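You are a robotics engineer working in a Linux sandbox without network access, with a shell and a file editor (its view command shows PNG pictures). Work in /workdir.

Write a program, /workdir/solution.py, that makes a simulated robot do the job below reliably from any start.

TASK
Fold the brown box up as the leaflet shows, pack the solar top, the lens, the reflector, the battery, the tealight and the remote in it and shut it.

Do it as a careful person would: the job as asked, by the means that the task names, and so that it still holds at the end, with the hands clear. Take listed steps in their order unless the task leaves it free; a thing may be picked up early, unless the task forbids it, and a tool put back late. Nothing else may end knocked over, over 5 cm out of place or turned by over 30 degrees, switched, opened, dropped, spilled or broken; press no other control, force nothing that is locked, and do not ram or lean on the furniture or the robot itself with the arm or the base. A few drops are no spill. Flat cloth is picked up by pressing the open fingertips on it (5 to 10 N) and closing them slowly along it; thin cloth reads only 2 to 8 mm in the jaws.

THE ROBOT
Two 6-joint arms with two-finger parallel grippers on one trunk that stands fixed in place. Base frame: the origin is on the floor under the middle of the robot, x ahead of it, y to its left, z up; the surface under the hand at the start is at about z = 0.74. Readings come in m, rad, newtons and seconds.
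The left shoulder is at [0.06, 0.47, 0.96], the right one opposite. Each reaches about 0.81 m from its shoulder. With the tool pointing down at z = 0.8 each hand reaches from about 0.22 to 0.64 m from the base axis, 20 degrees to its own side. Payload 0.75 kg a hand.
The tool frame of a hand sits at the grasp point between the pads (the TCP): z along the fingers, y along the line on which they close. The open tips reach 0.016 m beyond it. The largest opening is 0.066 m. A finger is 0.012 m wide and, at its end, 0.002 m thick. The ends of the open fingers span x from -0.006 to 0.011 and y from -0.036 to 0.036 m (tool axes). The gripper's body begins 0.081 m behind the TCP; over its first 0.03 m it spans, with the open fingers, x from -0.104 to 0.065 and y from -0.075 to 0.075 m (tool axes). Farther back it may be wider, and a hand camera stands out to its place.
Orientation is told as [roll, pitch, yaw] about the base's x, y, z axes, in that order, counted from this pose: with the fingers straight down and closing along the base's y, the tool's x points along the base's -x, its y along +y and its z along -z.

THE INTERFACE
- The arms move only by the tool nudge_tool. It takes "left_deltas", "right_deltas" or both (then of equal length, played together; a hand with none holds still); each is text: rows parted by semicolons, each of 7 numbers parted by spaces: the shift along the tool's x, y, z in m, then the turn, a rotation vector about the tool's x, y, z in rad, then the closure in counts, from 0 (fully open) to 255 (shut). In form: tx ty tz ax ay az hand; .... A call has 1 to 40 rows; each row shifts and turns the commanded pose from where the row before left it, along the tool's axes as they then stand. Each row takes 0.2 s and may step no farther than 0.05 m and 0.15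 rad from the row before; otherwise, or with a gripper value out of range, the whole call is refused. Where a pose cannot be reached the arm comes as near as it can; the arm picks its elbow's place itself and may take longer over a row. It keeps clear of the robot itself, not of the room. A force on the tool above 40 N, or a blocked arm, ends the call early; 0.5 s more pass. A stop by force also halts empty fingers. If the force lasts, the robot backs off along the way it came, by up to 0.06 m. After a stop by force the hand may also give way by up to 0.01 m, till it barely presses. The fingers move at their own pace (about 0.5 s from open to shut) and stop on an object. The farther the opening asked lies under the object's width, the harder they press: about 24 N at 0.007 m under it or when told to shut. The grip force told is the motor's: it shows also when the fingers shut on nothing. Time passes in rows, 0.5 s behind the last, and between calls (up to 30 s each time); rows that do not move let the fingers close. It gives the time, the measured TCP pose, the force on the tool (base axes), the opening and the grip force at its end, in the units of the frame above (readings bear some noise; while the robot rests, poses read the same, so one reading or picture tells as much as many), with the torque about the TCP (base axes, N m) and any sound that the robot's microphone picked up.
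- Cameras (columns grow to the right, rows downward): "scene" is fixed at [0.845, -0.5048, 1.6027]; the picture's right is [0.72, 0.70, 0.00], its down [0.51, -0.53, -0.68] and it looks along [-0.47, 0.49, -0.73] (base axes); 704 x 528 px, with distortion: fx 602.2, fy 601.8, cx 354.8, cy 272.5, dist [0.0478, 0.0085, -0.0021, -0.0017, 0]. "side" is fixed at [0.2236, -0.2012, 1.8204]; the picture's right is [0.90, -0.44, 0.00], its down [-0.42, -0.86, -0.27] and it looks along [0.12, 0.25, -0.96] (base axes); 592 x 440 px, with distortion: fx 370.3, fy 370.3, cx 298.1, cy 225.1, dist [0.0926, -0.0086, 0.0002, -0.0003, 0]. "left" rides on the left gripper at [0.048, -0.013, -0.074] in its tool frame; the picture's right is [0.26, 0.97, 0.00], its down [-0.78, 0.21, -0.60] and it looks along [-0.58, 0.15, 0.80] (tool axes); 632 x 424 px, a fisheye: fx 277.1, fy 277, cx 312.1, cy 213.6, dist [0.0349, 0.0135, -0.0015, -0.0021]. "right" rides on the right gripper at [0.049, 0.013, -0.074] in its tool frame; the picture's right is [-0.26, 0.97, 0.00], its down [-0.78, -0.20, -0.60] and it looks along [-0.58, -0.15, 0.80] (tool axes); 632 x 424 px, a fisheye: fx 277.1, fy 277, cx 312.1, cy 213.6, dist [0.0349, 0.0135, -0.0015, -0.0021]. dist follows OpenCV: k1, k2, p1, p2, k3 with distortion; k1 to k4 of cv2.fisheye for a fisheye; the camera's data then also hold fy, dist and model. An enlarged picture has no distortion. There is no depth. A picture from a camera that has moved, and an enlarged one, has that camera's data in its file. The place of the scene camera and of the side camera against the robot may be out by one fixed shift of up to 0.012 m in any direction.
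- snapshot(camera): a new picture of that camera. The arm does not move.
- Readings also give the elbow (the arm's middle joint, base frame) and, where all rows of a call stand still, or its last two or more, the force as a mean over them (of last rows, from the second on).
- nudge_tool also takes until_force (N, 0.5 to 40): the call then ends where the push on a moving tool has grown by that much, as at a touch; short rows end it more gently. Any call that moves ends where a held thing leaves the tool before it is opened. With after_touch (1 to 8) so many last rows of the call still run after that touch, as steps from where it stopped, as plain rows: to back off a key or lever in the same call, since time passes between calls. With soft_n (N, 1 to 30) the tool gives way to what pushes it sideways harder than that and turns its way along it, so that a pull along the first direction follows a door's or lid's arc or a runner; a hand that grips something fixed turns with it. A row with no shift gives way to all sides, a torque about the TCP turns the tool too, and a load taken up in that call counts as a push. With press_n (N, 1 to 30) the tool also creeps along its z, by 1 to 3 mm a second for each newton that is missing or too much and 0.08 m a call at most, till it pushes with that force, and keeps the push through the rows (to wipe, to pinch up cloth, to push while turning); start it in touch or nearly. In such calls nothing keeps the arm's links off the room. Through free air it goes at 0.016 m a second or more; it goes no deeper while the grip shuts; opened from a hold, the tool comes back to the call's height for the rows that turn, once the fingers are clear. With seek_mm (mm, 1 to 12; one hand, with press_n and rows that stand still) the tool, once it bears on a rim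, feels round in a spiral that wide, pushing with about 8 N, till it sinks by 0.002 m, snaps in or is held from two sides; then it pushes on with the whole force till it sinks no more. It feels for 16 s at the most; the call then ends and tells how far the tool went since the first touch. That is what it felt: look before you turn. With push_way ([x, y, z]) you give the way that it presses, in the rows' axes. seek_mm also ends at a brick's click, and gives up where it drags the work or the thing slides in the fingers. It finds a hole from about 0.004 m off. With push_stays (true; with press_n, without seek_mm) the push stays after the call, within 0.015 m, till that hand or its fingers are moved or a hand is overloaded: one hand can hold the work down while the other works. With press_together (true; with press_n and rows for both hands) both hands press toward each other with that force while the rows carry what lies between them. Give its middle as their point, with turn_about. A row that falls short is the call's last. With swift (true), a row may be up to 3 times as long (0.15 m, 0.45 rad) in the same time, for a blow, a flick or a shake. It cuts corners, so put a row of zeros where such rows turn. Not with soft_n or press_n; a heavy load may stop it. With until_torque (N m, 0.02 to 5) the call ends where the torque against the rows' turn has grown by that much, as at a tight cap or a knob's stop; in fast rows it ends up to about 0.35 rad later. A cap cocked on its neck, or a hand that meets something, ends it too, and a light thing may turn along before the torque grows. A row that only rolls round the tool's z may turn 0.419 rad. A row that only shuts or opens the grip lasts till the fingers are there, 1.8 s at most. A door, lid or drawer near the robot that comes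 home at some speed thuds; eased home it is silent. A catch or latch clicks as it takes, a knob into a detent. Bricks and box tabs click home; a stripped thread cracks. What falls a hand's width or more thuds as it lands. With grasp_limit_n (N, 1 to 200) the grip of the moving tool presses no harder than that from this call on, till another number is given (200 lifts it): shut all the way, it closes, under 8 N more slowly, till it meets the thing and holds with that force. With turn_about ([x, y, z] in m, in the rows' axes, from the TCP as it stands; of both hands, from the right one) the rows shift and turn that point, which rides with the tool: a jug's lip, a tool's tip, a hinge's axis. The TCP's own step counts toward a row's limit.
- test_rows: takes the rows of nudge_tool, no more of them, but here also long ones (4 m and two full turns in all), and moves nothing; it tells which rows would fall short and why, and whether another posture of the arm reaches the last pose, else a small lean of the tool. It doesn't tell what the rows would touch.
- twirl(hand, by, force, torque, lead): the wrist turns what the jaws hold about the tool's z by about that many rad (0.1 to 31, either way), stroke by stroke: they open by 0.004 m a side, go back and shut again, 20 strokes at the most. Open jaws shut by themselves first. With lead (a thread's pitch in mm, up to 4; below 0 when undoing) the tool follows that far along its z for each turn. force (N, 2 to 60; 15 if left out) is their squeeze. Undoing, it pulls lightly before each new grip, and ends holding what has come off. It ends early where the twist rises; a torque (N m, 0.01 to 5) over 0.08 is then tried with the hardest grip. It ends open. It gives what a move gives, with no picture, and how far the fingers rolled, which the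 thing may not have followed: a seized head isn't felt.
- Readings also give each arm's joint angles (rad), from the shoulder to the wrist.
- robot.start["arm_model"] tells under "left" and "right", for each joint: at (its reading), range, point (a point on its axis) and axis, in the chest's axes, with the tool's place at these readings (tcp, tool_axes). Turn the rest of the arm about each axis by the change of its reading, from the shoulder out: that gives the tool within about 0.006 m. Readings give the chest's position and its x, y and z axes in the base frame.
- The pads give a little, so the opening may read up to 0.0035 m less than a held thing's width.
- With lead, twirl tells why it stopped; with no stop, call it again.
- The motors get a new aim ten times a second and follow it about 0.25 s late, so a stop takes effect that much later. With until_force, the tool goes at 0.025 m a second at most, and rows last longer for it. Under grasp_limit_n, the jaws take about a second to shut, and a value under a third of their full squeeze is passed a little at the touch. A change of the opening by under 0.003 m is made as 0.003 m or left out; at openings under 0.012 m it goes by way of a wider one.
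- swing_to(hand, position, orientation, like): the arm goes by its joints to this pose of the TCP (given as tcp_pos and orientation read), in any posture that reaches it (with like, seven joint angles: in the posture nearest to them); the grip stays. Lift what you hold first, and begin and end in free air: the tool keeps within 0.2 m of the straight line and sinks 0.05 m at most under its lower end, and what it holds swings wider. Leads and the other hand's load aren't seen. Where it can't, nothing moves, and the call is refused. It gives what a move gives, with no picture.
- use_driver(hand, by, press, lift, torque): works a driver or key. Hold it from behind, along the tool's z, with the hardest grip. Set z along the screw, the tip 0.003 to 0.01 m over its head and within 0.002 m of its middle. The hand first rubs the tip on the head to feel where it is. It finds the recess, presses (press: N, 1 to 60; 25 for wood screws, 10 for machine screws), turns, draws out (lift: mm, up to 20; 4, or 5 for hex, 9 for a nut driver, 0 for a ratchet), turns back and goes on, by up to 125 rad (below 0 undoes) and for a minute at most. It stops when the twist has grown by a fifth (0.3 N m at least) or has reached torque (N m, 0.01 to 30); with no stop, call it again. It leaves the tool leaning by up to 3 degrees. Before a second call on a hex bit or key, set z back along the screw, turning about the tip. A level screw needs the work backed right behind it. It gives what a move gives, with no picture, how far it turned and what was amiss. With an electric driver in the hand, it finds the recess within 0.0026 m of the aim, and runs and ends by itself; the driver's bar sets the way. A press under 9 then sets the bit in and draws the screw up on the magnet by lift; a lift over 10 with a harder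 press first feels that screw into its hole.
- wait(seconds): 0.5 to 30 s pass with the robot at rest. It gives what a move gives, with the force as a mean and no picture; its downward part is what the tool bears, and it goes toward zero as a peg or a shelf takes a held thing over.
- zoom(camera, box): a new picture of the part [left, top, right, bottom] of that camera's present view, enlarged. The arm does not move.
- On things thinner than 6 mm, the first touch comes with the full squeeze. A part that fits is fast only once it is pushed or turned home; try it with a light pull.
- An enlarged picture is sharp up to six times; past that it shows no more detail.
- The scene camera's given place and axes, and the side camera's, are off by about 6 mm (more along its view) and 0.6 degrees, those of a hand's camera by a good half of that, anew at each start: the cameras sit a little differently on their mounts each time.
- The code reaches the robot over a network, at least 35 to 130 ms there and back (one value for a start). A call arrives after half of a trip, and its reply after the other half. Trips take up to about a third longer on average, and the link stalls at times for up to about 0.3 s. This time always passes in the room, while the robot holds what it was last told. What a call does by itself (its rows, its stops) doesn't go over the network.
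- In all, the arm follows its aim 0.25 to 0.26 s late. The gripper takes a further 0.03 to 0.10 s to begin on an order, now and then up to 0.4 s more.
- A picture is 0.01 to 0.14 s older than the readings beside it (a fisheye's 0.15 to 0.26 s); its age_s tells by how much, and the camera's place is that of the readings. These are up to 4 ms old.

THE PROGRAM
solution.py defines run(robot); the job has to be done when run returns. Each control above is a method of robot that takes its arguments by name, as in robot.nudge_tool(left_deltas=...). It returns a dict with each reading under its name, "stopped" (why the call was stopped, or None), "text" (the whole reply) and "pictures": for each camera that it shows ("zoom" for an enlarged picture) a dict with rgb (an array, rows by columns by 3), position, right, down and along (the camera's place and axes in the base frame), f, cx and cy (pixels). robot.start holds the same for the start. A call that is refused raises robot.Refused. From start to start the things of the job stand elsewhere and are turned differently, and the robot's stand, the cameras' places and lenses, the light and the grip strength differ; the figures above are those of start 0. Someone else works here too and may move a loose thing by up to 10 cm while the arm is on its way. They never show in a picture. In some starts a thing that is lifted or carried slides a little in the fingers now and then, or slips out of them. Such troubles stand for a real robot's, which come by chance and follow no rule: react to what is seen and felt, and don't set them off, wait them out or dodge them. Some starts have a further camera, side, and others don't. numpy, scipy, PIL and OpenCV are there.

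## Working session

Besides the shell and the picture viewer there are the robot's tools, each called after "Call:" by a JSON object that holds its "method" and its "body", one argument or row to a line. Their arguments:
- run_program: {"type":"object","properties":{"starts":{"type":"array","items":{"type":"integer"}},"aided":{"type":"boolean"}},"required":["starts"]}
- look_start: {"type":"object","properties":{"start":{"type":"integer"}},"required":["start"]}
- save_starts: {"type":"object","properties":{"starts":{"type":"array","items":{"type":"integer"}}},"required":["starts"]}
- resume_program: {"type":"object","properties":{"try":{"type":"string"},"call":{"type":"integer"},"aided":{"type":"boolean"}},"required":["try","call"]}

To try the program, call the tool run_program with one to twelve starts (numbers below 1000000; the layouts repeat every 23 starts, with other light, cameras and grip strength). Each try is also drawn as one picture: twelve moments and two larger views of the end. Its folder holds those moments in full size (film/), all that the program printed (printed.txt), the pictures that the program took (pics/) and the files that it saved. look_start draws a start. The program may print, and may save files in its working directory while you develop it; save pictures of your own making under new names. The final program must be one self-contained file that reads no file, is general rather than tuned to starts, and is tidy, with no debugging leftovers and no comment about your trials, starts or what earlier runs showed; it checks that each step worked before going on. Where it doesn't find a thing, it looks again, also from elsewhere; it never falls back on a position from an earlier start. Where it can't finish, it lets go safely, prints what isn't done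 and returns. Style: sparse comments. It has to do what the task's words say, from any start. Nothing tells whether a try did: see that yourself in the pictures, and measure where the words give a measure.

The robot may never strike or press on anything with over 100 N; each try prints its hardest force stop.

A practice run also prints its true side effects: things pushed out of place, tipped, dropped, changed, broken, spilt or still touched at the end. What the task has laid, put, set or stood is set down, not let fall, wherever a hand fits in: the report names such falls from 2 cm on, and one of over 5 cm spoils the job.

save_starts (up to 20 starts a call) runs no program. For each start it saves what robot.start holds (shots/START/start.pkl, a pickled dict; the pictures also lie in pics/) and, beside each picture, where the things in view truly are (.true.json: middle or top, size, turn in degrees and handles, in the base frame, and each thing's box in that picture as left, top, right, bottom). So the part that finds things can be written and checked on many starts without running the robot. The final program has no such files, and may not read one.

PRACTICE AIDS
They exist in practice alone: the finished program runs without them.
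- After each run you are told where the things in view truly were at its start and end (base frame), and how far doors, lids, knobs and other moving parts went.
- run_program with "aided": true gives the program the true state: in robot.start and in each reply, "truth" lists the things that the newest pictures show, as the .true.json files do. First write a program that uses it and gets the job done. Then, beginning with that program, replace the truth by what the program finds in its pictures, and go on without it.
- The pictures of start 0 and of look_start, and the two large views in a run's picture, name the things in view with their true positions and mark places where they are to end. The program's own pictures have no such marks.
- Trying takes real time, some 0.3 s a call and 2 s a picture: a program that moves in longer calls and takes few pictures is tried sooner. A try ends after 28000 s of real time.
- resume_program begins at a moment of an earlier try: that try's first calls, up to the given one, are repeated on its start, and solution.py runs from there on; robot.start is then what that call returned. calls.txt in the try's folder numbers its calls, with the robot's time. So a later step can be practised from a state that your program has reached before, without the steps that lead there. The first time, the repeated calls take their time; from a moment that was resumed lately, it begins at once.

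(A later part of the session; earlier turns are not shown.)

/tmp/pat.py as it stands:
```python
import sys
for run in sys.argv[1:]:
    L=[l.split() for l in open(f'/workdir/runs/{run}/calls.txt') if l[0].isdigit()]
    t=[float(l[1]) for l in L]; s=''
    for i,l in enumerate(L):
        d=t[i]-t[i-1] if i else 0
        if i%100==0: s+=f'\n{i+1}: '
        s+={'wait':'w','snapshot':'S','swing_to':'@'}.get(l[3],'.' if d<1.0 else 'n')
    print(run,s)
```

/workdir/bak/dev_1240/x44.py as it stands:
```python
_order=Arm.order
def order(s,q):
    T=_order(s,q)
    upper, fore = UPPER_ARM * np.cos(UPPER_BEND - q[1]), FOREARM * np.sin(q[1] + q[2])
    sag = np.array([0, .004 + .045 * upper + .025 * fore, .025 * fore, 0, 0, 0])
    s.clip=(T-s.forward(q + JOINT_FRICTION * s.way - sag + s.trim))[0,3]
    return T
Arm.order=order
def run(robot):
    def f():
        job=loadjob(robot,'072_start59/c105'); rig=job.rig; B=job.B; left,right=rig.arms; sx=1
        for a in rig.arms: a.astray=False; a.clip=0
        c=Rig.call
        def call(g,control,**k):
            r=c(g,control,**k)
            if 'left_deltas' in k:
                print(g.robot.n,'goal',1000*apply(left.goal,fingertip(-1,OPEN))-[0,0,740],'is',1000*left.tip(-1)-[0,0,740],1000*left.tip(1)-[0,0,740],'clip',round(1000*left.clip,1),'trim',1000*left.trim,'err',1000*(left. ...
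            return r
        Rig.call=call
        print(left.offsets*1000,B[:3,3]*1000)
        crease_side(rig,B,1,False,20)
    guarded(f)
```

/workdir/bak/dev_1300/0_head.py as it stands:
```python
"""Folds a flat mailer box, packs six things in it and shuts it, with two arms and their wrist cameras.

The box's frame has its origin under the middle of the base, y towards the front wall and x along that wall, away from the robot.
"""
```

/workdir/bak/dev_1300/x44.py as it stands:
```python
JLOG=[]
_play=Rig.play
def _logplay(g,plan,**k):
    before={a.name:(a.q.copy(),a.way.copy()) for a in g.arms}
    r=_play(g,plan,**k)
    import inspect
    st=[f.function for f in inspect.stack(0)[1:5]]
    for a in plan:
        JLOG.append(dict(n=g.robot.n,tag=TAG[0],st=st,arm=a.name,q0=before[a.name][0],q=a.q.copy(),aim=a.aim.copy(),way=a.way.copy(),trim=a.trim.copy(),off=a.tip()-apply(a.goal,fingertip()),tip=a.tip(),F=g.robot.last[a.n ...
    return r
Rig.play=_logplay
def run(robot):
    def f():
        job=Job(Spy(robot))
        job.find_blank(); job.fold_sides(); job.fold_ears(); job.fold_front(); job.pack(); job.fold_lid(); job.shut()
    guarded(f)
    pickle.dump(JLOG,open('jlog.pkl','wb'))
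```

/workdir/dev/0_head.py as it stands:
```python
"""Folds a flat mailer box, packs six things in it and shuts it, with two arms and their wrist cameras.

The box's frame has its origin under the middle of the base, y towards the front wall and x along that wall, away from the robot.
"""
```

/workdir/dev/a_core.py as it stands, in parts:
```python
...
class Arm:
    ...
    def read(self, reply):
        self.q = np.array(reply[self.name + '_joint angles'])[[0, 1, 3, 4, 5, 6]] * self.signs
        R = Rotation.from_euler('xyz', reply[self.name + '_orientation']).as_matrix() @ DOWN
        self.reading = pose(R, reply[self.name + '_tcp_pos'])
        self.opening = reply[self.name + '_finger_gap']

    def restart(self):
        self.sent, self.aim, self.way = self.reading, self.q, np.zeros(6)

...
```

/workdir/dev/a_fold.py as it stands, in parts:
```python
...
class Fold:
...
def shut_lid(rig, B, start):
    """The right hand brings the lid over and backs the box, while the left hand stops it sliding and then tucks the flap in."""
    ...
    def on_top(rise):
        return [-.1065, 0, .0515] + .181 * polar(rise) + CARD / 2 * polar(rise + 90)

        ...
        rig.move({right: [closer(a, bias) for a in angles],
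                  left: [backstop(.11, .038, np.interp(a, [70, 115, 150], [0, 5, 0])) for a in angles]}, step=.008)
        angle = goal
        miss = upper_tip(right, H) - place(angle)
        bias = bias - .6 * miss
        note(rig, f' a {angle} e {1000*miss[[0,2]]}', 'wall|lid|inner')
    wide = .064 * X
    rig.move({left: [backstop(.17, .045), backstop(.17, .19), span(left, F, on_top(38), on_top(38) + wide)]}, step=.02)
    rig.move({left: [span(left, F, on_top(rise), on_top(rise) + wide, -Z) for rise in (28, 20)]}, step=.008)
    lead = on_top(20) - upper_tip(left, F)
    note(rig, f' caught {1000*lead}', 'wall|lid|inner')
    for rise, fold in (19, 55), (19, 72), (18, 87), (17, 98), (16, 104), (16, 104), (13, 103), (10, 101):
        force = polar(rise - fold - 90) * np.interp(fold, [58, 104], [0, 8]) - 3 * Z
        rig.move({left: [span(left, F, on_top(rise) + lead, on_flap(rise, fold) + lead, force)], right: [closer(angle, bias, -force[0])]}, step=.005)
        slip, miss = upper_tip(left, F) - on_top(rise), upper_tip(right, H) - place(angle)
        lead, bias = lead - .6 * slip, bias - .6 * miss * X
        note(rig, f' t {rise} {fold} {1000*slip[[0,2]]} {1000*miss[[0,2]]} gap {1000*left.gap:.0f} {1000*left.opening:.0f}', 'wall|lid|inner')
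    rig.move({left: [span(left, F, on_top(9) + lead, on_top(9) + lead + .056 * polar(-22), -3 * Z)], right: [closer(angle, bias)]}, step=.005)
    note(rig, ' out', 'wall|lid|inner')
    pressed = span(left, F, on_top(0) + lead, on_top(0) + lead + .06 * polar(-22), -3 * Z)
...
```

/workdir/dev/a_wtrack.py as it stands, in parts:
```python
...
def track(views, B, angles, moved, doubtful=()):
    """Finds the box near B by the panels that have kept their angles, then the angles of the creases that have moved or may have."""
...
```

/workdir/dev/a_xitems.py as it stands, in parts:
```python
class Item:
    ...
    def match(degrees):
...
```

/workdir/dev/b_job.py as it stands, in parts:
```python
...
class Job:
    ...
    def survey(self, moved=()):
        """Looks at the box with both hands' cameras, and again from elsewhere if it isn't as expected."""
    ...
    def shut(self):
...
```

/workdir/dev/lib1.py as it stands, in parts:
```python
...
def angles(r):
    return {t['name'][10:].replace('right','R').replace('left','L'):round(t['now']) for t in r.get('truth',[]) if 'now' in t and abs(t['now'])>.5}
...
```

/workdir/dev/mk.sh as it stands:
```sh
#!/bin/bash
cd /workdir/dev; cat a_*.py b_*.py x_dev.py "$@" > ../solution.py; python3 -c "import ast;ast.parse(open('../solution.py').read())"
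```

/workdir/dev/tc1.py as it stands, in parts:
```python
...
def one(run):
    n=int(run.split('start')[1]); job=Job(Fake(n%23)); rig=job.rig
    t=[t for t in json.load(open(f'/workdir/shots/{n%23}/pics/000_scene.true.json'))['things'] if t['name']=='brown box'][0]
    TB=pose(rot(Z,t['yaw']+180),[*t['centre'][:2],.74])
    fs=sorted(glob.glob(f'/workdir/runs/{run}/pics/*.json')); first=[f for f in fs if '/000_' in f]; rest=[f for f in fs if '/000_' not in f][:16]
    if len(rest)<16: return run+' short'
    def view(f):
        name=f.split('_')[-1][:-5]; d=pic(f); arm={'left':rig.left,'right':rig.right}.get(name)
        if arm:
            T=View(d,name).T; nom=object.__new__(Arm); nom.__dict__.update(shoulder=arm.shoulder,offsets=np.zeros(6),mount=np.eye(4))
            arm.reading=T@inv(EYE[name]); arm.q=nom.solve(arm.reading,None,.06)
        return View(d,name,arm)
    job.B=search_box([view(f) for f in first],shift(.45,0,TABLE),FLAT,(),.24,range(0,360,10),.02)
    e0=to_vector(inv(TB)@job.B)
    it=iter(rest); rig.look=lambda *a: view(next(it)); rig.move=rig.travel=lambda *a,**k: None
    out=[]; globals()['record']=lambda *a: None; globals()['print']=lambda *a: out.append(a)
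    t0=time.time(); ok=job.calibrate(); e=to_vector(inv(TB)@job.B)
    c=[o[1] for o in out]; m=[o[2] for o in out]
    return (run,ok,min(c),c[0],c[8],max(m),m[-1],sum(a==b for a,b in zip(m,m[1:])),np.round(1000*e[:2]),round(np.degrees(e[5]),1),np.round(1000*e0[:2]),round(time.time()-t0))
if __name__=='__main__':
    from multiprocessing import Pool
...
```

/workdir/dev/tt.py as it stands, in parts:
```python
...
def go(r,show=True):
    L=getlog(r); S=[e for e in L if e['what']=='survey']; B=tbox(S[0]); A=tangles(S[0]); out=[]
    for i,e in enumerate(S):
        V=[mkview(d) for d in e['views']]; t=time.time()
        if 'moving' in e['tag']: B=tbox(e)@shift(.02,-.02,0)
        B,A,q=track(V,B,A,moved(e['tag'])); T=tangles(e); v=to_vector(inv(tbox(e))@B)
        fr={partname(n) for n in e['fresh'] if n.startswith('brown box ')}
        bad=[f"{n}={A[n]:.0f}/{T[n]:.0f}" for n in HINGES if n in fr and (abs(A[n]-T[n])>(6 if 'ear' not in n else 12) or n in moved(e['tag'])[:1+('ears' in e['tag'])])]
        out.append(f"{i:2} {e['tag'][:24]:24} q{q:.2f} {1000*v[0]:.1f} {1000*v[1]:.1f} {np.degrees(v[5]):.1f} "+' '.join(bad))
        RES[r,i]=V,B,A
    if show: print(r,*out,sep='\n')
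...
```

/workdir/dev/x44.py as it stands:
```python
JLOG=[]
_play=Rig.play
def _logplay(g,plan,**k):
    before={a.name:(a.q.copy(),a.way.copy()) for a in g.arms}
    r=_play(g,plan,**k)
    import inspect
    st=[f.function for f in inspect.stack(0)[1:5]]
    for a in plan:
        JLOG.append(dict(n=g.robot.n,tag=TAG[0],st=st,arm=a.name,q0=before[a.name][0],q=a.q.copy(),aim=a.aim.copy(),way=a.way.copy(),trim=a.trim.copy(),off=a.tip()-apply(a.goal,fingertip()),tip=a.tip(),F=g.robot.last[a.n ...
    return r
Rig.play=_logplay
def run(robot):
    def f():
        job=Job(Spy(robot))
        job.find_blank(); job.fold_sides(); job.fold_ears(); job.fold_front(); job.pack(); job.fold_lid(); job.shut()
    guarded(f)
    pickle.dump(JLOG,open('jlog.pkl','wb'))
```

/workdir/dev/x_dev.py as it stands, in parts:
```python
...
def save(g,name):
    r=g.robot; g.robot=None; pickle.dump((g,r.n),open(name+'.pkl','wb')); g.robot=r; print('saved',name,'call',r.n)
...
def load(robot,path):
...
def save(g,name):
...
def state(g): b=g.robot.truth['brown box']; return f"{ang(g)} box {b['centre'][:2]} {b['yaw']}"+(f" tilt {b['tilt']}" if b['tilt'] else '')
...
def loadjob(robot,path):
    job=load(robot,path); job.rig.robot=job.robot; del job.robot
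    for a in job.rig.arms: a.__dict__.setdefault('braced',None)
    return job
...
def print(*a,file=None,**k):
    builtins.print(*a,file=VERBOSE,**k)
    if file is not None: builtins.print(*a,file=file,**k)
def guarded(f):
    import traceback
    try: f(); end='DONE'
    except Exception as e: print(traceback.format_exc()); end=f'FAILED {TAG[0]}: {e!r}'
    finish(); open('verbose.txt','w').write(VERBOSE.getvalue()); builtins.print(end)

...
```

View /tmp/a.png

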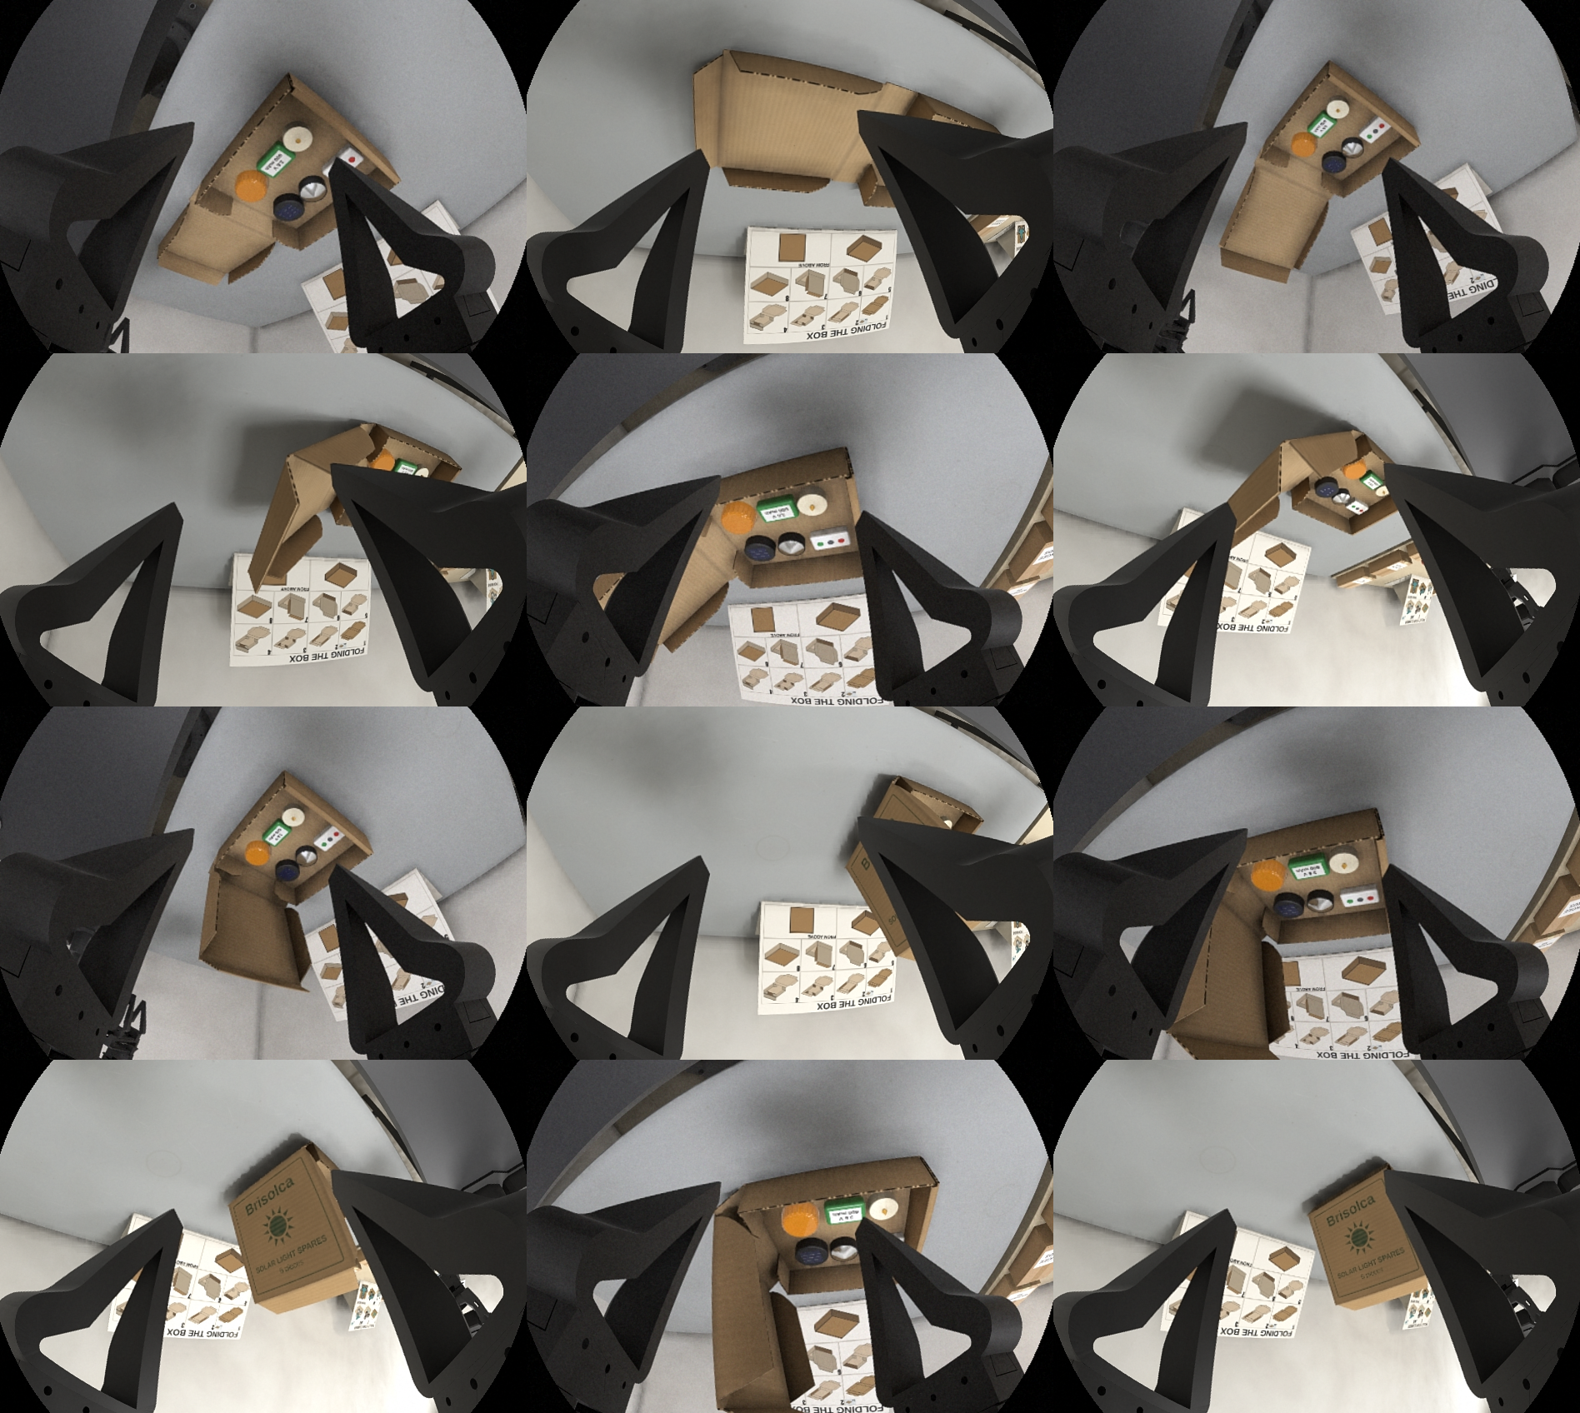

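```bash
cd /workdir; ls runs/082_start132/c*.pkl | sed 's/.*\/c//;s/.pkl//' | sort -n | tail -4; sed -n '/## shutting/,$p' runs/082_start132/verbose.txt | cut -c1-220
cat > dev/x45.py <<'E'
exec(open('/workdir/dev/x44.py').read().split('def run(')[0])
def adopt(robot,path):
    job=loadjob(robot,path)
    for a in job.rig.arms: a.read(robot.start); a.restart(); a.astray=True
    return job
def run(robot):
    def f():
        job=adopt(robot,'082_start132/c775')
        job.survey(['back wall']); print(state(job.rig))
        job.shut()
    guarded(f)
    pickle.dump(JLOG,open('jlog.pkl','wb'))
E
```

```text
661
703
742
777
## shutting the lid 0 call 777
shutting the lid  a 65 e [-1.5 -0.8] fwall=89.4 walltop=89.6 innerwall=89.6 Nlidwing=95.2 lid=10.8 lidflap=57.2 [0.412, 0.193] 180.0
 a 85 e [0.7 1.1] fwall=89.4 walltop=89.6 innerwall=89.6 Nlidwing=95.2 lid=13.6 lidflap=57.2 [0.412, 0.193] 180.0
 a 100 e [-1.7  2.9] fwall=89.5 walltop=89.6 innerwall=89.6 Nlidwing=95.2 lid=15.3 lidflap=57.2 [0.412, 0.192] 180.0
 a 110 e [-0.8  0.6] fwall=89.5 walltop=89.6 innerwall=89.6 bwall=90.5 Nlidwing=95.2 lid=20.3 [0.412, 0.192] 180.0
 a 125 e [-3.  -0.3] fwall=89.5 walltop=89.3 innerwall=89.9 bwall=90.5 lid=36.1 [0.412, 0.193] 179.0
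 a 135 e [ 1.4 -3.1] fwall=89.4 walltop=89.3 innerwall=89.9 bwall=90.5 lid=43.5 [0.412, 0.193] 179.0
 a 145 e [ 1.1 -3. ] fwall=89.4 walltop=89.3 innerwall=89.9 bwall=90.5 lid=53.9 [0.412, 0.193] 179.0
 a 153 e [ 0.2 -3. ] fwall=89.4 walltop=89.3 innerwall=89.9 bwall=90.5 lid=60.9 [0.411, 0.195] 179.0
 a 153 e [-0.2 -3.4] fwall=89.4 walltop=89.3 innerwall=89.9 bwall=90.5 lid=62.1 lidflap=57.1 [0.411, 0.195] 179.0
 caught [-1.   1.4  2.2] fwall=89.4 walltop=89.3 innerwall=89.9 bwall=90.5 lid=69.8 lidflap=57.1 [0.412, 0.196] 179.0
 t 19 55 [ 2.3 -0.9] [ 3.3 -5.8] gap 45 46 fwall=89.4 walltop=89.3 innerwall=89.9 bwall=90.5 lid=70.5 lidflap=57.2 [0.412, 0.196] 179.0
 t 19 72 [-0.2 -2.4] [-1.5 -4.3] gap 42 43 fwall=89.4 walltop=89.3 innerwall=89.9 bwall=87.0 lid=75.5 lidflap=64.3 [0.411, 0.193] 179.0
 t 18 87 [ 0.4 -2.1] [-1.9 -3.2] gap 38 37 fwall=89.4 walltop=89.3 innerwall=89.9 bwall=86.6 lid=79.8 lidflap=78.0 [0.411, 0.196] 180.0
 t 17 98 [2. 1.] [-1.5 -4.2] gap 35 36 fwall=89.4 walltop=89.3 innerwall=89.9 bwall=86.5 lid=81.6 lidflap=79.1 [0.411, 0.195] 179.0
 t 16 104 [3.1 1.3] [ 0.4 -3.9] gap 33 33 fwall=89.5 walltop=89.3 innerwall=89.9 bwall=86.5 lid=81.6 lidflap=79.1 [0.412, 0.193] 179.0
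 t 16 104 [3.3 1.2] [ 1.  -3.8] gap 33 33 fwall=89.5 walltop=89.3 innerwall=89.9 bwall=86.5 lid=81.6 lidflap=79.3 [0.412, 0.192] 179.0
 t 13 103 [-3.8 -1.2] [ 0.7 -3.9] gap 34 33 fwall=89.4 walltop=89.2 innerwall=90.0 bwall=86.7 lid=82.9 lidflap=106.1 [0.41, 0.192] -180.0
 t 10 101 [-3.9 -1. ] [ 0.4 -4.1] gap 34 33 fwall=89.4 walltop=89.2 innerwall=90.0 bwall=86.9 lid=85.5 lidflap=106.8 [0.411, 0.193] -180.0
 out fwall=89.4 walltop=89.2 innerwall=90.0 bwall=86.9 lid=85.2 lidflap=90.9 [0.41, 0.193] -180.0
 pressed fwall=89.4 walltop=89.2 innerwall=90.0 bwall=87.6 lidflap=87.3 [0.411, 0.195] -180.0
 off fwall=89.4 walltop=89.2 innerwall=90.0 bwall=87.6 lid=92.7 lidflap=87.0 [0.411, 0.196] -179.0
 eased fwall=89.4 walltop=89.2 innerwall=90.0 bwall=87.6 lid=92.8 lidflap=86.9 [0.411, 0.196] -179.0
 free fwall=89.4 walltop=89.2 bwall=87.6 Nlidwing=95.2 lid=92.8 [0.411, 0.196] -179.0
 q85 [-7 5 0.0] fwall=99/89 bwall=89/0 lid=91/93 flap=74/87 Nfear=86/90 @0.404,0.200,1
```

```bash
cd /workdir; python3 - <<'E'
import glob,re
for f in sorted(glob.glob('runs/07[024]_*/verbose.txt')+glob.glob('runs/08[02]_*/verbose.txt')):
    t=open(f).read()
    if '## shutting' not in t: continue
    t=t[t.index('## shutting'):]
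    out=[]
    for l in t.split('\n'):
        if re.match(r' (t |caught|out|pressed)',l):
            g=lambda k:(re.search(r' '+k+r'=([-\d.]+)',l) or [0,'nan'])[1]
            b=float(g('bwall')); lid=float(g('lid')); fl=float(g('lidflap'))
            out.append(f'{180-b-lid:.0f}/{fl:.0f}')
        if 'stopped' in l: out.append('STOP')
    print(f[5:17].ljust(13),' '.join(o.rjust(6) for o in out[:13]))
E
```

```text
070_start46/   21/57  20/57  18/67  18/85  15/96 14/105 14/104  11/99   8/98  10/91 nan/87
070_start52/   22/56  19/56  17/65  17/85  17/98 16/103 15/103 12/100   9/96 nan/91 nan/87
070_start53/   20/57  19/57  18/68  18/87  17/94 17/102 17/102 13/103  10/98 nan/91   0/88
070_start63/   20/59  19/59  18/73  18/91 16/100 16/107 16/106 13/104 10/100 nan/91 nan/87
072_start47/   21/56  19/60  18/66  18/83  17/98 16/101 16/101  13/99  10/96  10/91   0/88
072_start56/   21/58  20/60  19/68  18/84  16/92 16/102 16/101  12/98  10/96   9/91   1/88
072_start57/   21/56  19/57  18/63  13/74  12/78  12/78  12/78 11/108  8/110   8/91   0/88
072_start58/   21/59  19/59  18/69  18/80  17/96 16/102 16/102 13/101  10/98   9/91 nan/87
072_start61/   23/56  19/59  18/64  18/79  17/92  17/98  17/98  14/95  10/92 nan/91 nan/88
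072_start62/   21/60  19/60  18/67  18/87 17/101 16/107 16/105 13/103 10/101 nan/91 nan/87
074_start50/   20/61  19/61  18/69  17/90 17/103 15/106 15/106 12/102  10/98   9/91 nan/87
074_start54/   21/59  19/59  18/67  18/87  17/96 16/103 16/104 13/102  11/96  10/91 nan/88
074_start59/   19/59  19/59  18/68  18/89  17/98 16/103 16/103 13/102   9/98 nan/91  -0/87  -1/87  -1/87
074_start60/   20/58  20/60  18/64  18/83  17/95 16/100 16/100  13/97  11/95  10/91 nan/88
074_start64/   21/55  19/56  19/69  18/88 18/100 17/107 16/106 14/105 10/102 nan/91 nan/88
074_start65/   21/57  20/57  18/63  17/78  17/89  17/95  16/97  14/95  10/94 nan/91 nan/88
074_start67/   21/60  20/60  18/68  18/84  17/96 16/105 16/104 13/100  10/97 nan/91 nan/87
074_start68/   21/57  20/59  18/64  18/84  14/88  17/97  17/98  14/97  10/94  10/91 nan/88
080_start103   20/55  19/55  18/62  17/82  17/97 16/102 16/101  13/98  10/94  10/91 nan/88
080_start106   20/57  19/58  18/66  17/81  17/96 16/102 16/102 14/101  11/95 nan/91 nan/88
080_start107   21/56  19/60  17/61  16/74  16/90  16/95  16/95  13/94  10/92 nan/91 nan/88
080_start109   20/58  18/58  18/68  18/91 17/104 16/107 16/107 13/107 10/102 nan/91 nan/87
080_start112   20/58  20/58  18/68  18/91 18/101 17/106 17/106 13/102  10/99 nan/91 nan/88
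080_start118   21/57  19/59  18/65  17/80  16/94 16/100  16/99  12/98  10/96 nan/91 nan/87
080_start119   21/59  20/59  17/65  18/87  18/97 16/102 16/103  14/98  10/96 nan/91 nan/87
080_start121   21/56  19/60  18/66  16/75  16/89  16/97  16/99  14/98  10/97  10/91 nan/88
080_start122   22/57  19/57  18/67  18/86  17/98 17/104 16/103 13/100 10/100 nan/91 nan/87
082_start129   21/56  20/60  18/64  17/77  17/93  16/97  16/97  14/96  10/94  10/91 nan/88
082_start132   20/57  19/57  18/64  14/78  12/79  12/79  12/79 10/106  8/107   8/91 nan/87
```

```bash
cd /workdir; cp -r dev/0_head.py dev/a_*.py dev/b_job.py /tmp/; mkdir -p bak/dev_1610; cp dev/0_head.py dev/a_*.py dev/b_job.py bak/dev_1610/
python3 - <<'E'
p='/workdir/dev/a_fold.py'; s=open(p).read()
s=s.replace("for rise in (28, 20)]}, step=.008)\n    lead = on_top(20)","for rise in (31, 25)]}, step=.008)\n    lead = on_top(25)")
s=s.replace("(19, 55), (19, 72), (18, 87), (17, 98), (16, 104), (16, 104), (13, 103), (10, 101):","(24, 55), (24, 72), (24, 87), (24, 98), (23, 105), (21, 105), (17, 104), (13, 103), (10, 101):")
open(p,'w').write(s)
E
cat > dev/x45.py <<'E'
def run(robot):
    def f():
        job=loadjob(robot,'082_start132/c777')
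        shut_lid(job.rig,job.B,min(job.angles['back wall']+job.angles['lid']-5,60))
    guarded(f)
E
dev/mk.sh x45.py
cat > /tmp/tk.py <<'E'
import glob,re,sys
for pat in sys.argv[1:]:
  for f in sorted(glob.glob(f'/workdir/runs/{pat}/verbose.txt')):
    t=open(f).read()
    if ' caught' not in t: continue
    out=[]
    for l in t[t.index(' caught')-1:].split('\n'):
        if re.match(r' (t |caught|out|pressed|free)',l):
            g=lambda k:(re.search(r' '+k+r'=([-\d.]+)',l) or [0,'nan'])[1]
            b=float(g('bwall')); lid=float(g('lid')); fl=float(g('lidflap'))
            out.append(f'{180-b-lid:.0f}/{fl:.0f}')
        if 'stopped' in l: out.append('STOP')
    print(f.split('/')[3].ljust(13),' '.join(o.rjust(6) for o in out))
E
```

```text
(no output)
```

Call:
{"method": "resume_program", "body": {
  "try": "082_start132",
  "call": 777,
  "aided": true
}}

```text
start 132: the program ran to its end; ended at 1707 s after 28 calls; force stops 0; side effects: none; picture: runs/083_start132/film.png
truly, at the start (base frame, m): brown box middle [0.39, -0.06, 0.741], turned -154.0 degrees; solar top middle [0.317, 0.252, 0.75], turned -1.0 degrees; brown box inside top [0.391, -0.062, 0.743], turned -154.0 degrees; lens middle [0.291, 0.403, 0.751], turned -30.0 degrees; reflector middle [0.481, 0.204, 0.752], turned -30.0 degrees; battery middle [0.4, 0.375, 0.748], turned -4.0 degrees; tealight middle [0.468, 0.363, 0.753], turned -13.0 degrees; remote middle [0.555, 0.349, 0.748], turned -1.0 degrees; brown box front wall middle [0.332, 0.059, 0.741], turned to -0.0 degrees (shut 90.0, open 0.0); brown box right front ear middle [0.218, 0.003, 0.741], turned to -0.0 degrees (shut 90.0, open 0.0); brown box wall top middle [0.319, 0.084, 0.741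], turned to -0.0 degrees (shut 90.0, open 0.0); brown box inner wall middle [0.307, 0.11, 0.741], turned to 0.0 degrees (shut 90.0, open 0.0); brown box right side middle [0.276, -0.116, 0.741], turned to 0.0 degrees (shut 90.0, open 0.0); brown box left front ear middle [0.446, 0.114, 0.741], turned to -0.0 degrees (shut 90.0, open 0.0); brown box left side middle [0.504, -0.005, 0.741], turned to 0.0 degrees (shut 90.0, open 0.0); brown box back wall middle [0.448, -0.179, 0.741], turned to -0.0 degrees (shut 90.0, open 0.0)
truly, at the end (base frame, m): brown box middle [0.412, 0.194, 0.741], turned 178.0 degrees; solar top middle [0.452, 0.132, 0.753], turned -2.0 degrees; brown box inside top [0.412, 0.192, 0.743], turned 178.0 degrees; lens middle [0.375, 0.133, 0.754], turned -104.0 degrees; reflector middle [0.451, 0.186, 0.755], turned -45.0 degrees; battery middle [0.372, 0.194, 0.751], turned -92.0 degrees; tealight middle [0.375, 0.249, 0.756], turned -59.0 degrees; remote middle [0.453, 0.248, 0.751], turned -92.0 degrees; brown box back wall middle [0.409, 0.086, 0.767], turned to 87.6 degrees (shut 90.0, open 0.0); brown box right back ear middle [0.336, 0.092, 0.767], turned to 89.5 degrees (shut 90.0, open 0.0); brown box left back ear middle [0.482, 0.088, 0.767], turned to 89.5 degrees (shut 90.0, open 0.0); brown box lid middle [0.412, 0.187, 0.791], turned to 93.0 degrees (shut 90.0, open 0.0); brown box wall top middle [0.415, 0.297, 0.793], turned to 89.2 degrees (shut 90.0, open 0.0); brown box right lid wing middle [0.316, 0.193, 0.771], turned to 95.2 degrees (shut 90.0, open 0.0); brown box right side middle [0.31, 0.197, 0.767], turned to 90.3 degrees (shut 90.0, open 0.0); brown box front wall middle [0.415, 0.301, 0.767], turned to 89.4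 degrees (shut 90.0, open 0.0)
truly, parts that move: brown box front wall turns from 90 (shut) to 0 (open) degrees: -0 at the start, -0.1 to 90.7 on the way, 89.4 at the end; brown box right front ear turns from 90 (shut) to 0 (open) degrees: -0 at the start, -68.8 to 158.8 on the way, 89.6 at the end; brown box wall top turns from 90 (shut) to 0 (open) degrees: -0 at the start, -0 to 98.2 on the way, 89.2 at the end; brown box inner wall turns from 90 (shut) to 0 (open) degrees: 0 at the start, 0 to 109.5 on the way, 90 at the end; brown box right side turns from 90 (shut) to 0 (open) degrees: 0 at the start, 0 to 157.8 on the way, 90.3 at the end; brown box left front ear turns from 90 (shut) to 0 (open) degrees: -0 at the start, -64.8 to 156.6 on the way, 89.6 at the end; brown box left side turns from 90 (shut) to 0 (open) degrees: 0 at the start, 0 to 156.7 on the way, 90.3 at the end; brown box back wall turns from 90 (shut) to 0 (open) degrees: -0 at the start, -3.1 to 90.5 on the way, 87.6 at the end
DONE
```

```bash
cd /workdir; python3 /tmp/tk.py '083*'; grep -E '^ (t|caught|a 153)' runs/083_start132/verbose.txt | sed 's/fwall.*bwall/bwall/' | cut -c1-150
```

```text
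083_start132   25/57  23/57  23/66  23/82  23/96 23/102 21/104 17/102  13/98  10/96   9/91 nan/87 -1/nan
 a 153 e [ 1.8 -4.4] walltop=89.3 innerwall=89.9 bwall=90.5 [0.412, 0.195] 179.0
 a 153 e [ 0.9 -3.5] walltop=89.3 innerwall=89.9 bwall=90.5 [0.412, 0.195] 179.0
 caught [-1.2  0.9  1.8] walltop=89.2 innerwall=89.9 bwall=90.5 [0.412, 0.196] 179.0
 t 24 55 [ 2.3 -2.6] [ 1.7 -4.7] gap 45 45 walltop=89.2 innerwall=90.0 bwall=90.5 [0.412, 0.196] 179.0
 t 24 72 [-0.3 -1.1] [-2.1 -3.7] gap 42 42 walltop=89.2 innerwall=90.0 bwall=86.4 [0.412, 0.194] 179.0
 t 24 87 [-1.1 -1.4] [-1.7 -4.6] gap 38 39 walltop=89.2 innerwall=90.0 bwall=85.4 [0.412, 0.194] 179.0
 t 24 98 [-2.1  0.1] [-1.4 -3.9] gap 35 37 walltop=89.2 innerwall=90.0 bwall=85.0 [0.412, 0.196] 179.0
 t 23 105 [-1.5  1.4] [-0.8 -4.9] gap 33 34 walltop=89.2 innerwall=90.0 bwall=85.1 [0.412, 0.196] 179.0
 t 21 105 [-2.3  0.6] [-0.2 -4.5] gap 33 34 walltop=89.2 innerwall=90.0 bwall=85.4 [0.412, 0.195] 179.0
 t 17 104 [-1.7 -0.3] [-0.2 -4.7] gap 33 34 walltop=89.2 innerwall=90.0 bwall=86.0 [0.412, 0.194] 179.0
 t 13 103 [0.5 1.1] [ 0.2 -4.6] gap 34 34 walltop=89.2 innerwall=90.0 bwall=86.4 [0.412, 0.194] 178.0
 t 10 101 [ 1.  -0.7] [ 0.2 -4.6] gap 34 34 walltop=89.2 innerwall=90.0 bwall=86.7 [0.412, 0.193] 178.0
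```

```bash
cd /workdir; python3 /tmp/pat.py 081_start129; ls runs/081_start129/pics/*.png | tail -n +21 | xargs -n1 basename | sed 's/.png//;s/_left/L/;s/_right/R/' | tr '\n' ' '; cat runs/081_start129/printed.txt; cat dev/logs.py
```

```text
081_start129 
1: .n@@nwSnwSnwSnwSnwSnwSnwSnwSnnwSnwSnwSnwSnwSnwSnwSnwSnnwSSnn..nnnnwSSnn...nnnnn..nnnnnnnwnnnnnnwSSnn
101: .nnnnwSSnnn....nnnn....nnnnnnnwnnnnnnwSSnn..nnnnwSSnn....nnnnnn....nnnnnnnnnnnnnnnnnwnwnwnnnnnwSSnnn
201: ..nnnnwSSnnn.nnn.nnnnnnnnnnnnnnnnnnnnnnn@@wSSnnnnnnwSSnnnnnnnnnnnwnwnwnnn...nnnnnnwnwnwnnnnwSSnnnnn.
301: nnnnnnwnwnwnnn.nnnnnnwnwnwnnnnwSSnn.nnnnwSSnn..nnnnnwnnnnnwSSnnn.nnnn...nnnnnnnnnnnnnnnnnnnwnnnnnnnn
401: nnnwSSnnnnnn..nnnnnnnwnnnnn.nnnnnwSSnnnnnn..nnnnnnnwnnnnnnnnnnnwSSnn
073L 074R 087L 088R 122L 123R 134L 135R 170L 171R 182L 183R 232L 233R 245L 246R 284L 285R 294L 295R 337L 338R 378L 379R 389L 390R 408L 409R 455L 456R 486L 487R 517L 518R Stopped: folding the front wall did not work. Not done: fold and lock the front wall, pack the things, fold the wings and the flap, shut the lid
exec(open('/workdir/dev/off.py').read())
print=builtins.print
def getlog(r): return pickle.load(open(f'/workdir/runs/{r}/log.pkl','rb'))
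def mkview(d):
    v=object.__new__(View); v.__dict__.update({k:d[k] for k in d if k!='png'}); v.rgb=cv2.imdecode(d['png'],1); v.read_colours(); return v
def tbox(e): t=e['truth']['brown box']; return pose(rot(Z,t['yaw']+180),[*t['centre'][:2],.74])
def tangles(e):
    A={n:0 for n in HINGES}
    for n,t in e['truth'].items():
        if 'now' in t and n.startswith('brown box'): A[partname(n)]=t['now']
    return A
def sheet(ims,path,cols=3,scale=1):
    ims=[cv2.resize(i,None,fx=scale,fy=scale,interpolation=cv2.INTER_AREA) for i in ims]
    while len(ims)%cols: ims.append(ims[0]*0)
    cv2.imwrite(path,np.vstack([np.hstack(ims[i:i+cols]) for i in range(0,len(ims),cols)])[...,::-1])
RUNS=['050_start0','051_start0','052_start14','052_start17','052_start20','053_start8','053_start14','053_start15','053_start17','053_start20']

def overlay(v,B,A):
    im=v.rgb.copy(); p,m,o,f=contour(v,panel_poses(B,A)); miss,st,bl=find_edges(v,p,m,f,.003)
    for uv,ff,s_,b in zip(v.project(p),f,st,bl): cv2.circle(im,tuple(np.round(uv*8).astype(int)),9,(90,90,255) if b else ((0,255,0) if ff else (0,255,255)) if s_>.3 else (255,0,0),-1,cv2.LINE_AA,3)
    return im
```

```bash
cd /workdir; python3 -c "
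from PIL import Image
r='runs/081_start129/pics/'
fs=['408_left','409_right','455_left','456_right','517_left','518_right']
W=Image.new('RGB',(420*2*2,250*2*3))
for i,f in enumerate(fs): W.paste(Image.open(r+f+'.png').convert('RGB').crop((130,0,550,250)).resize((840,500),Image.LANCZOS),((i%2)*840,(i//2)*500))
W.resize((1344,1200)).save('/tmp/a.png')"
```

```text
(no output)
```

View /tmp/a.png

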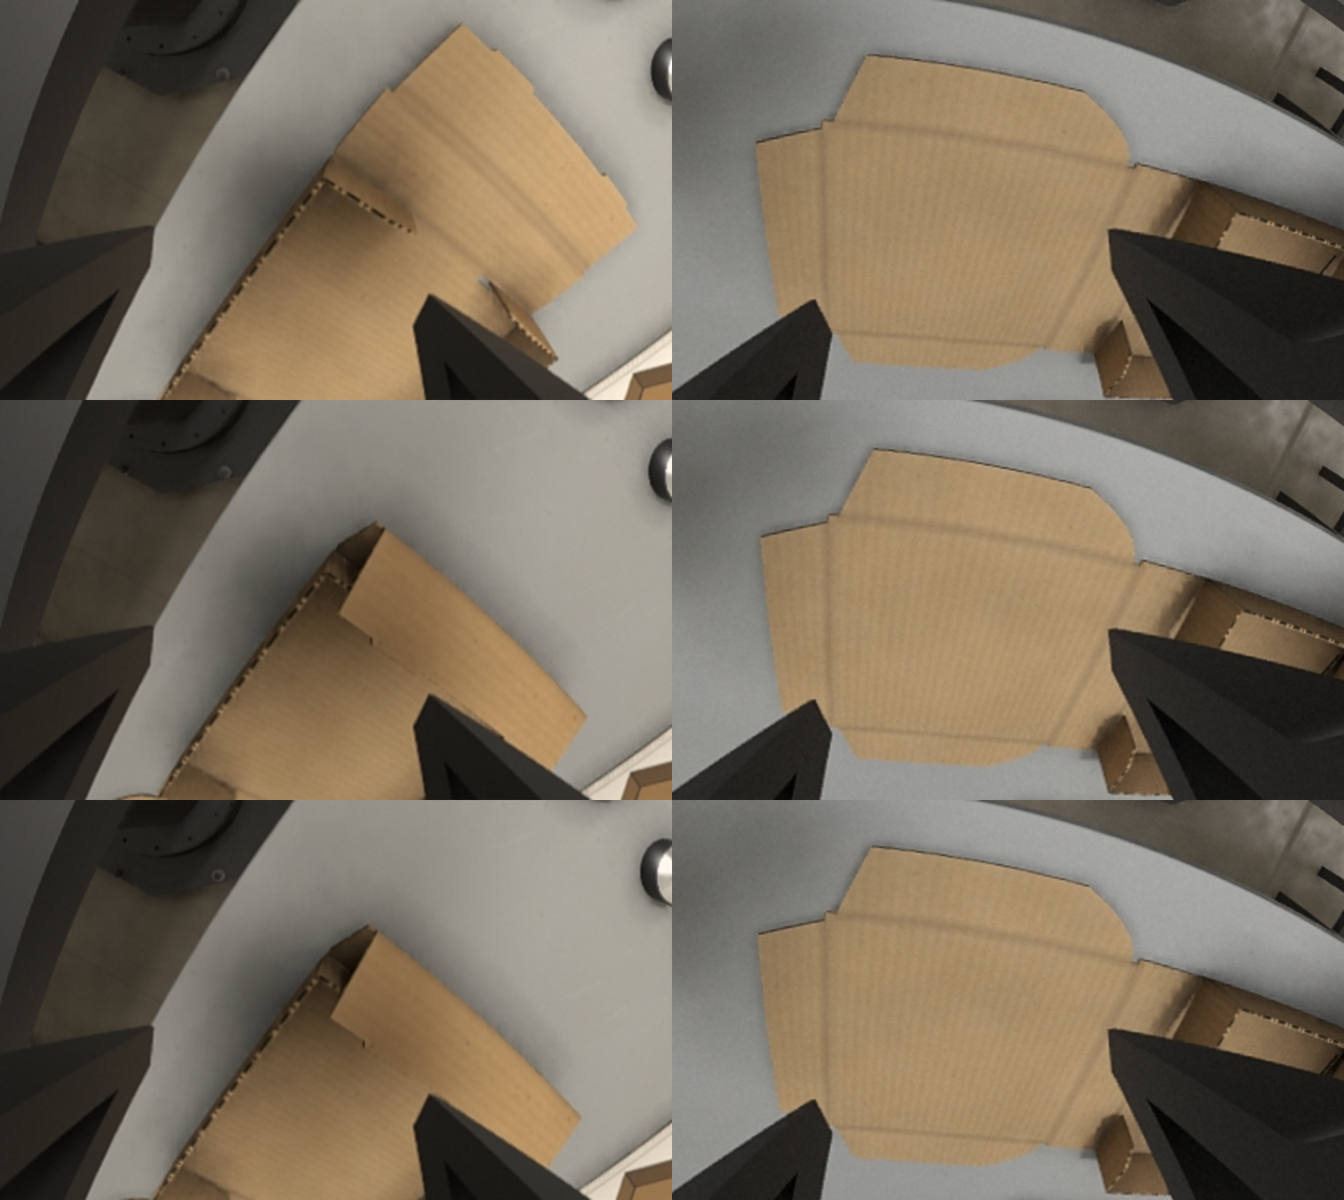

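```bash
cd /workdir; cat > dev/ts2.py <<'E'
# offline re-tracking of an unaided run's survey pictures: ts2.py RUN  pairs given as N:moved,moved
import sys
sys.argv,ARGS=sys.argv[:1],sys.argv[1:]
src=open('/workdir/dev/tc1.py').read().split("if __name__")[0].replace("    c=[o[1]","    globals().update(JOB=job,VIEW=view)\n    c=[o[1]")
exec(src)
run=ARGS[0]; one(run); job=JOB; print=builtins.print
fs=sorted(glob.glob(f'/workdir/runs/{run}/pics/*.json'))
fs=[f for f in fs if '/000_' not in f][16:]
pairs=[(a,b) for a,b in zip(fs,fs[1:]) if 'left' in a and 'right' in b and int(os.path.basename(b)[:3])==int(os.path.basename(a)[:3])+1]
M=dict(a.split(':') for a in ARGS[1:])
for a,b in pairs:
    n=os.path.basename(a)[:3]; moved=[m for m in M.get(n,'').split(',') if m]
    old=dict(job.angles); job.B,job.angles,q=track([VIEW(a),VIEW(b)],job.B,job.angles,moved)
    print(n,f'q{q:.2f}',job.B[:2,3].round(3).tolist(),*[f'{k}={v:.0f}' for k,v in job.angles.items() if abs(v-old[k])>2.5 or 'side' in k])
E
python3 dev/ts2.py 081_start129 '122:near side' '170:far side' '232:far side,far front ear,far back ear' '284:near side,near front ear,near back ear' '337:near front ear,far front ear' '378:near back ear,far back ear' '408:front wall' '455:front wall' '486:front wall' '517:front wall'
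python3 - <<'E'
import pickle,glob
for f in sorted(glob.glob('/workdir/runs/07[024]_*/log.pkl')+glob.glob('/workdir/runs/08[02]_*/log.pkl')):
    L=[e for e in pickle.load(open(f,'rb')) if 'angles' in e]
    g=lambda tag:([e for e in L if e['tag']==tag] or [None])[-1]
    s=[]
    for tag in 'folding the near side up','folding the front ears in','folding the back ears in','creasing the front wall':
        es=[e for e in L if e['tag']==tag]
        if es: e=es[0 if 'creasing' in tag else -1]; s.append('%.0f/%.0f'%(e['angles']['near side'],e['angles']['far side']))
    print(f[14:26].rstrip('/l'),*s,end=' | ')
E
```

```text
073 q0.96 [0.412, -0.063] near side=1 far side=-1
087 q0.97 [0.398, -0.083] near side=1 far side=-0
122 q0.96 [0.395, -0.092] near side=9 far side=0
134 q0.96 [0.413, -0.085] near side=9 far side=0
170 q0.97 [0.415, -0.084] near side=13 far side=15
182 q0.89 [0.392, -0.08] near side=13 far side=15
232 q0.92 [0.39, -0.084] near side=12 far side=91 far front ear=-34 far back ear=-34
245 q0.97 [0.416, -0.087] near side=12 far side=91
284 q0.93 [0.421, -0.092] near side=81 near front ear=-10 near back ear=-10 far side=91
294 q0.94 [0.392, -0.087] near side=80 far side=91
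337 q0.93 [0.391, -0.087] near side=72 near front ear=86 far side=81 far front ear=91
378 q0.92 [0.391, -0.087] near side=73 near back ear=85 far side=85 far back ear=89
389 q0.92 [0.412, -0.097] near side=73 far side=85
408 q0.95 [0.413, -0.098] front wall=8 near side=81 far side=85
455 q0.89 [0.413, -0.096] front wall=50 wall top=60 inner wall=36 near side=81 far side=88
486 q0.89 [0.413, -0.096] near side=81 far side=88
517 q0.89 [0.413, -0.096] near side=81 far side=88
070_start46 87/89 80/85 81/82 91/81 | 070_start48 84/92 80/86 82/83 91/82 | 070_start50 86/92 86/82 85/83 90/83 | 070_start51 87/93 83/86 82/84 91/84 | 070_start52 84/93 83/82 83/85 91/86 | 070_start53 89/89 87/80 83/79 91/79 | 070_start63 87/92 85/83 84/84 90/85 | 070_start66 86/90 81/81 82/82 90/83 | 072_start47 87/90 82/83 82/81 91/80 | 072_start56 82/86 81/78 82/77 90/77 | 072_start57 84/92 80/86 82/85 91/85 | 072_start58 85/89 83/82 83/82 91/82 | 072_start59 10/87 | 072_start60 86/91 79/83 80/83 91/82 | 072_start61 87/87 82/77 83/78 92/78 | 072_start62 87/91 85/83 84/83 91/83 | 074_start50 88/92 82/82 80/84 91/85 | 074_start54 85/92 81/83 82/85 91/85 | 074_start59 83/92 85/83 83/84 90/84 | 074_start60 83/90 81/80 82/81 91/81 | 074_start64 88/92 83/85 83/82 90/82 | 074_start65 86/90 82/82 81/84 93/83 | 074_start67 84/91 84/83 83/83 90/84 | 074_start68 84/92 78/82 81/85 89/85 | 080_start103 87/88 83/79 83/80 91/80 | 080_start106 86/86 80/79 84/78 91/78 | 080_start107 84/90 82/82 81/84 91/85 | 080_start109 84/89 83/81 84/80 91/80 | 080_start112 87/93 81/82 83/83 91/83 | 080_start113 | 080_start118 83/94 83/82 84/84 92/84 | 080_start119 82/90 82/83 81/80 91/80 | 080_start121 84/92 83/84 86/84 91/84 | 080_start122 87/90 84/81 86/80 91/80 | 082_start129 85/92 82/82 82/85 91/85 | 082_start132 86/93 86/83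 84/84 91/84 | 
```

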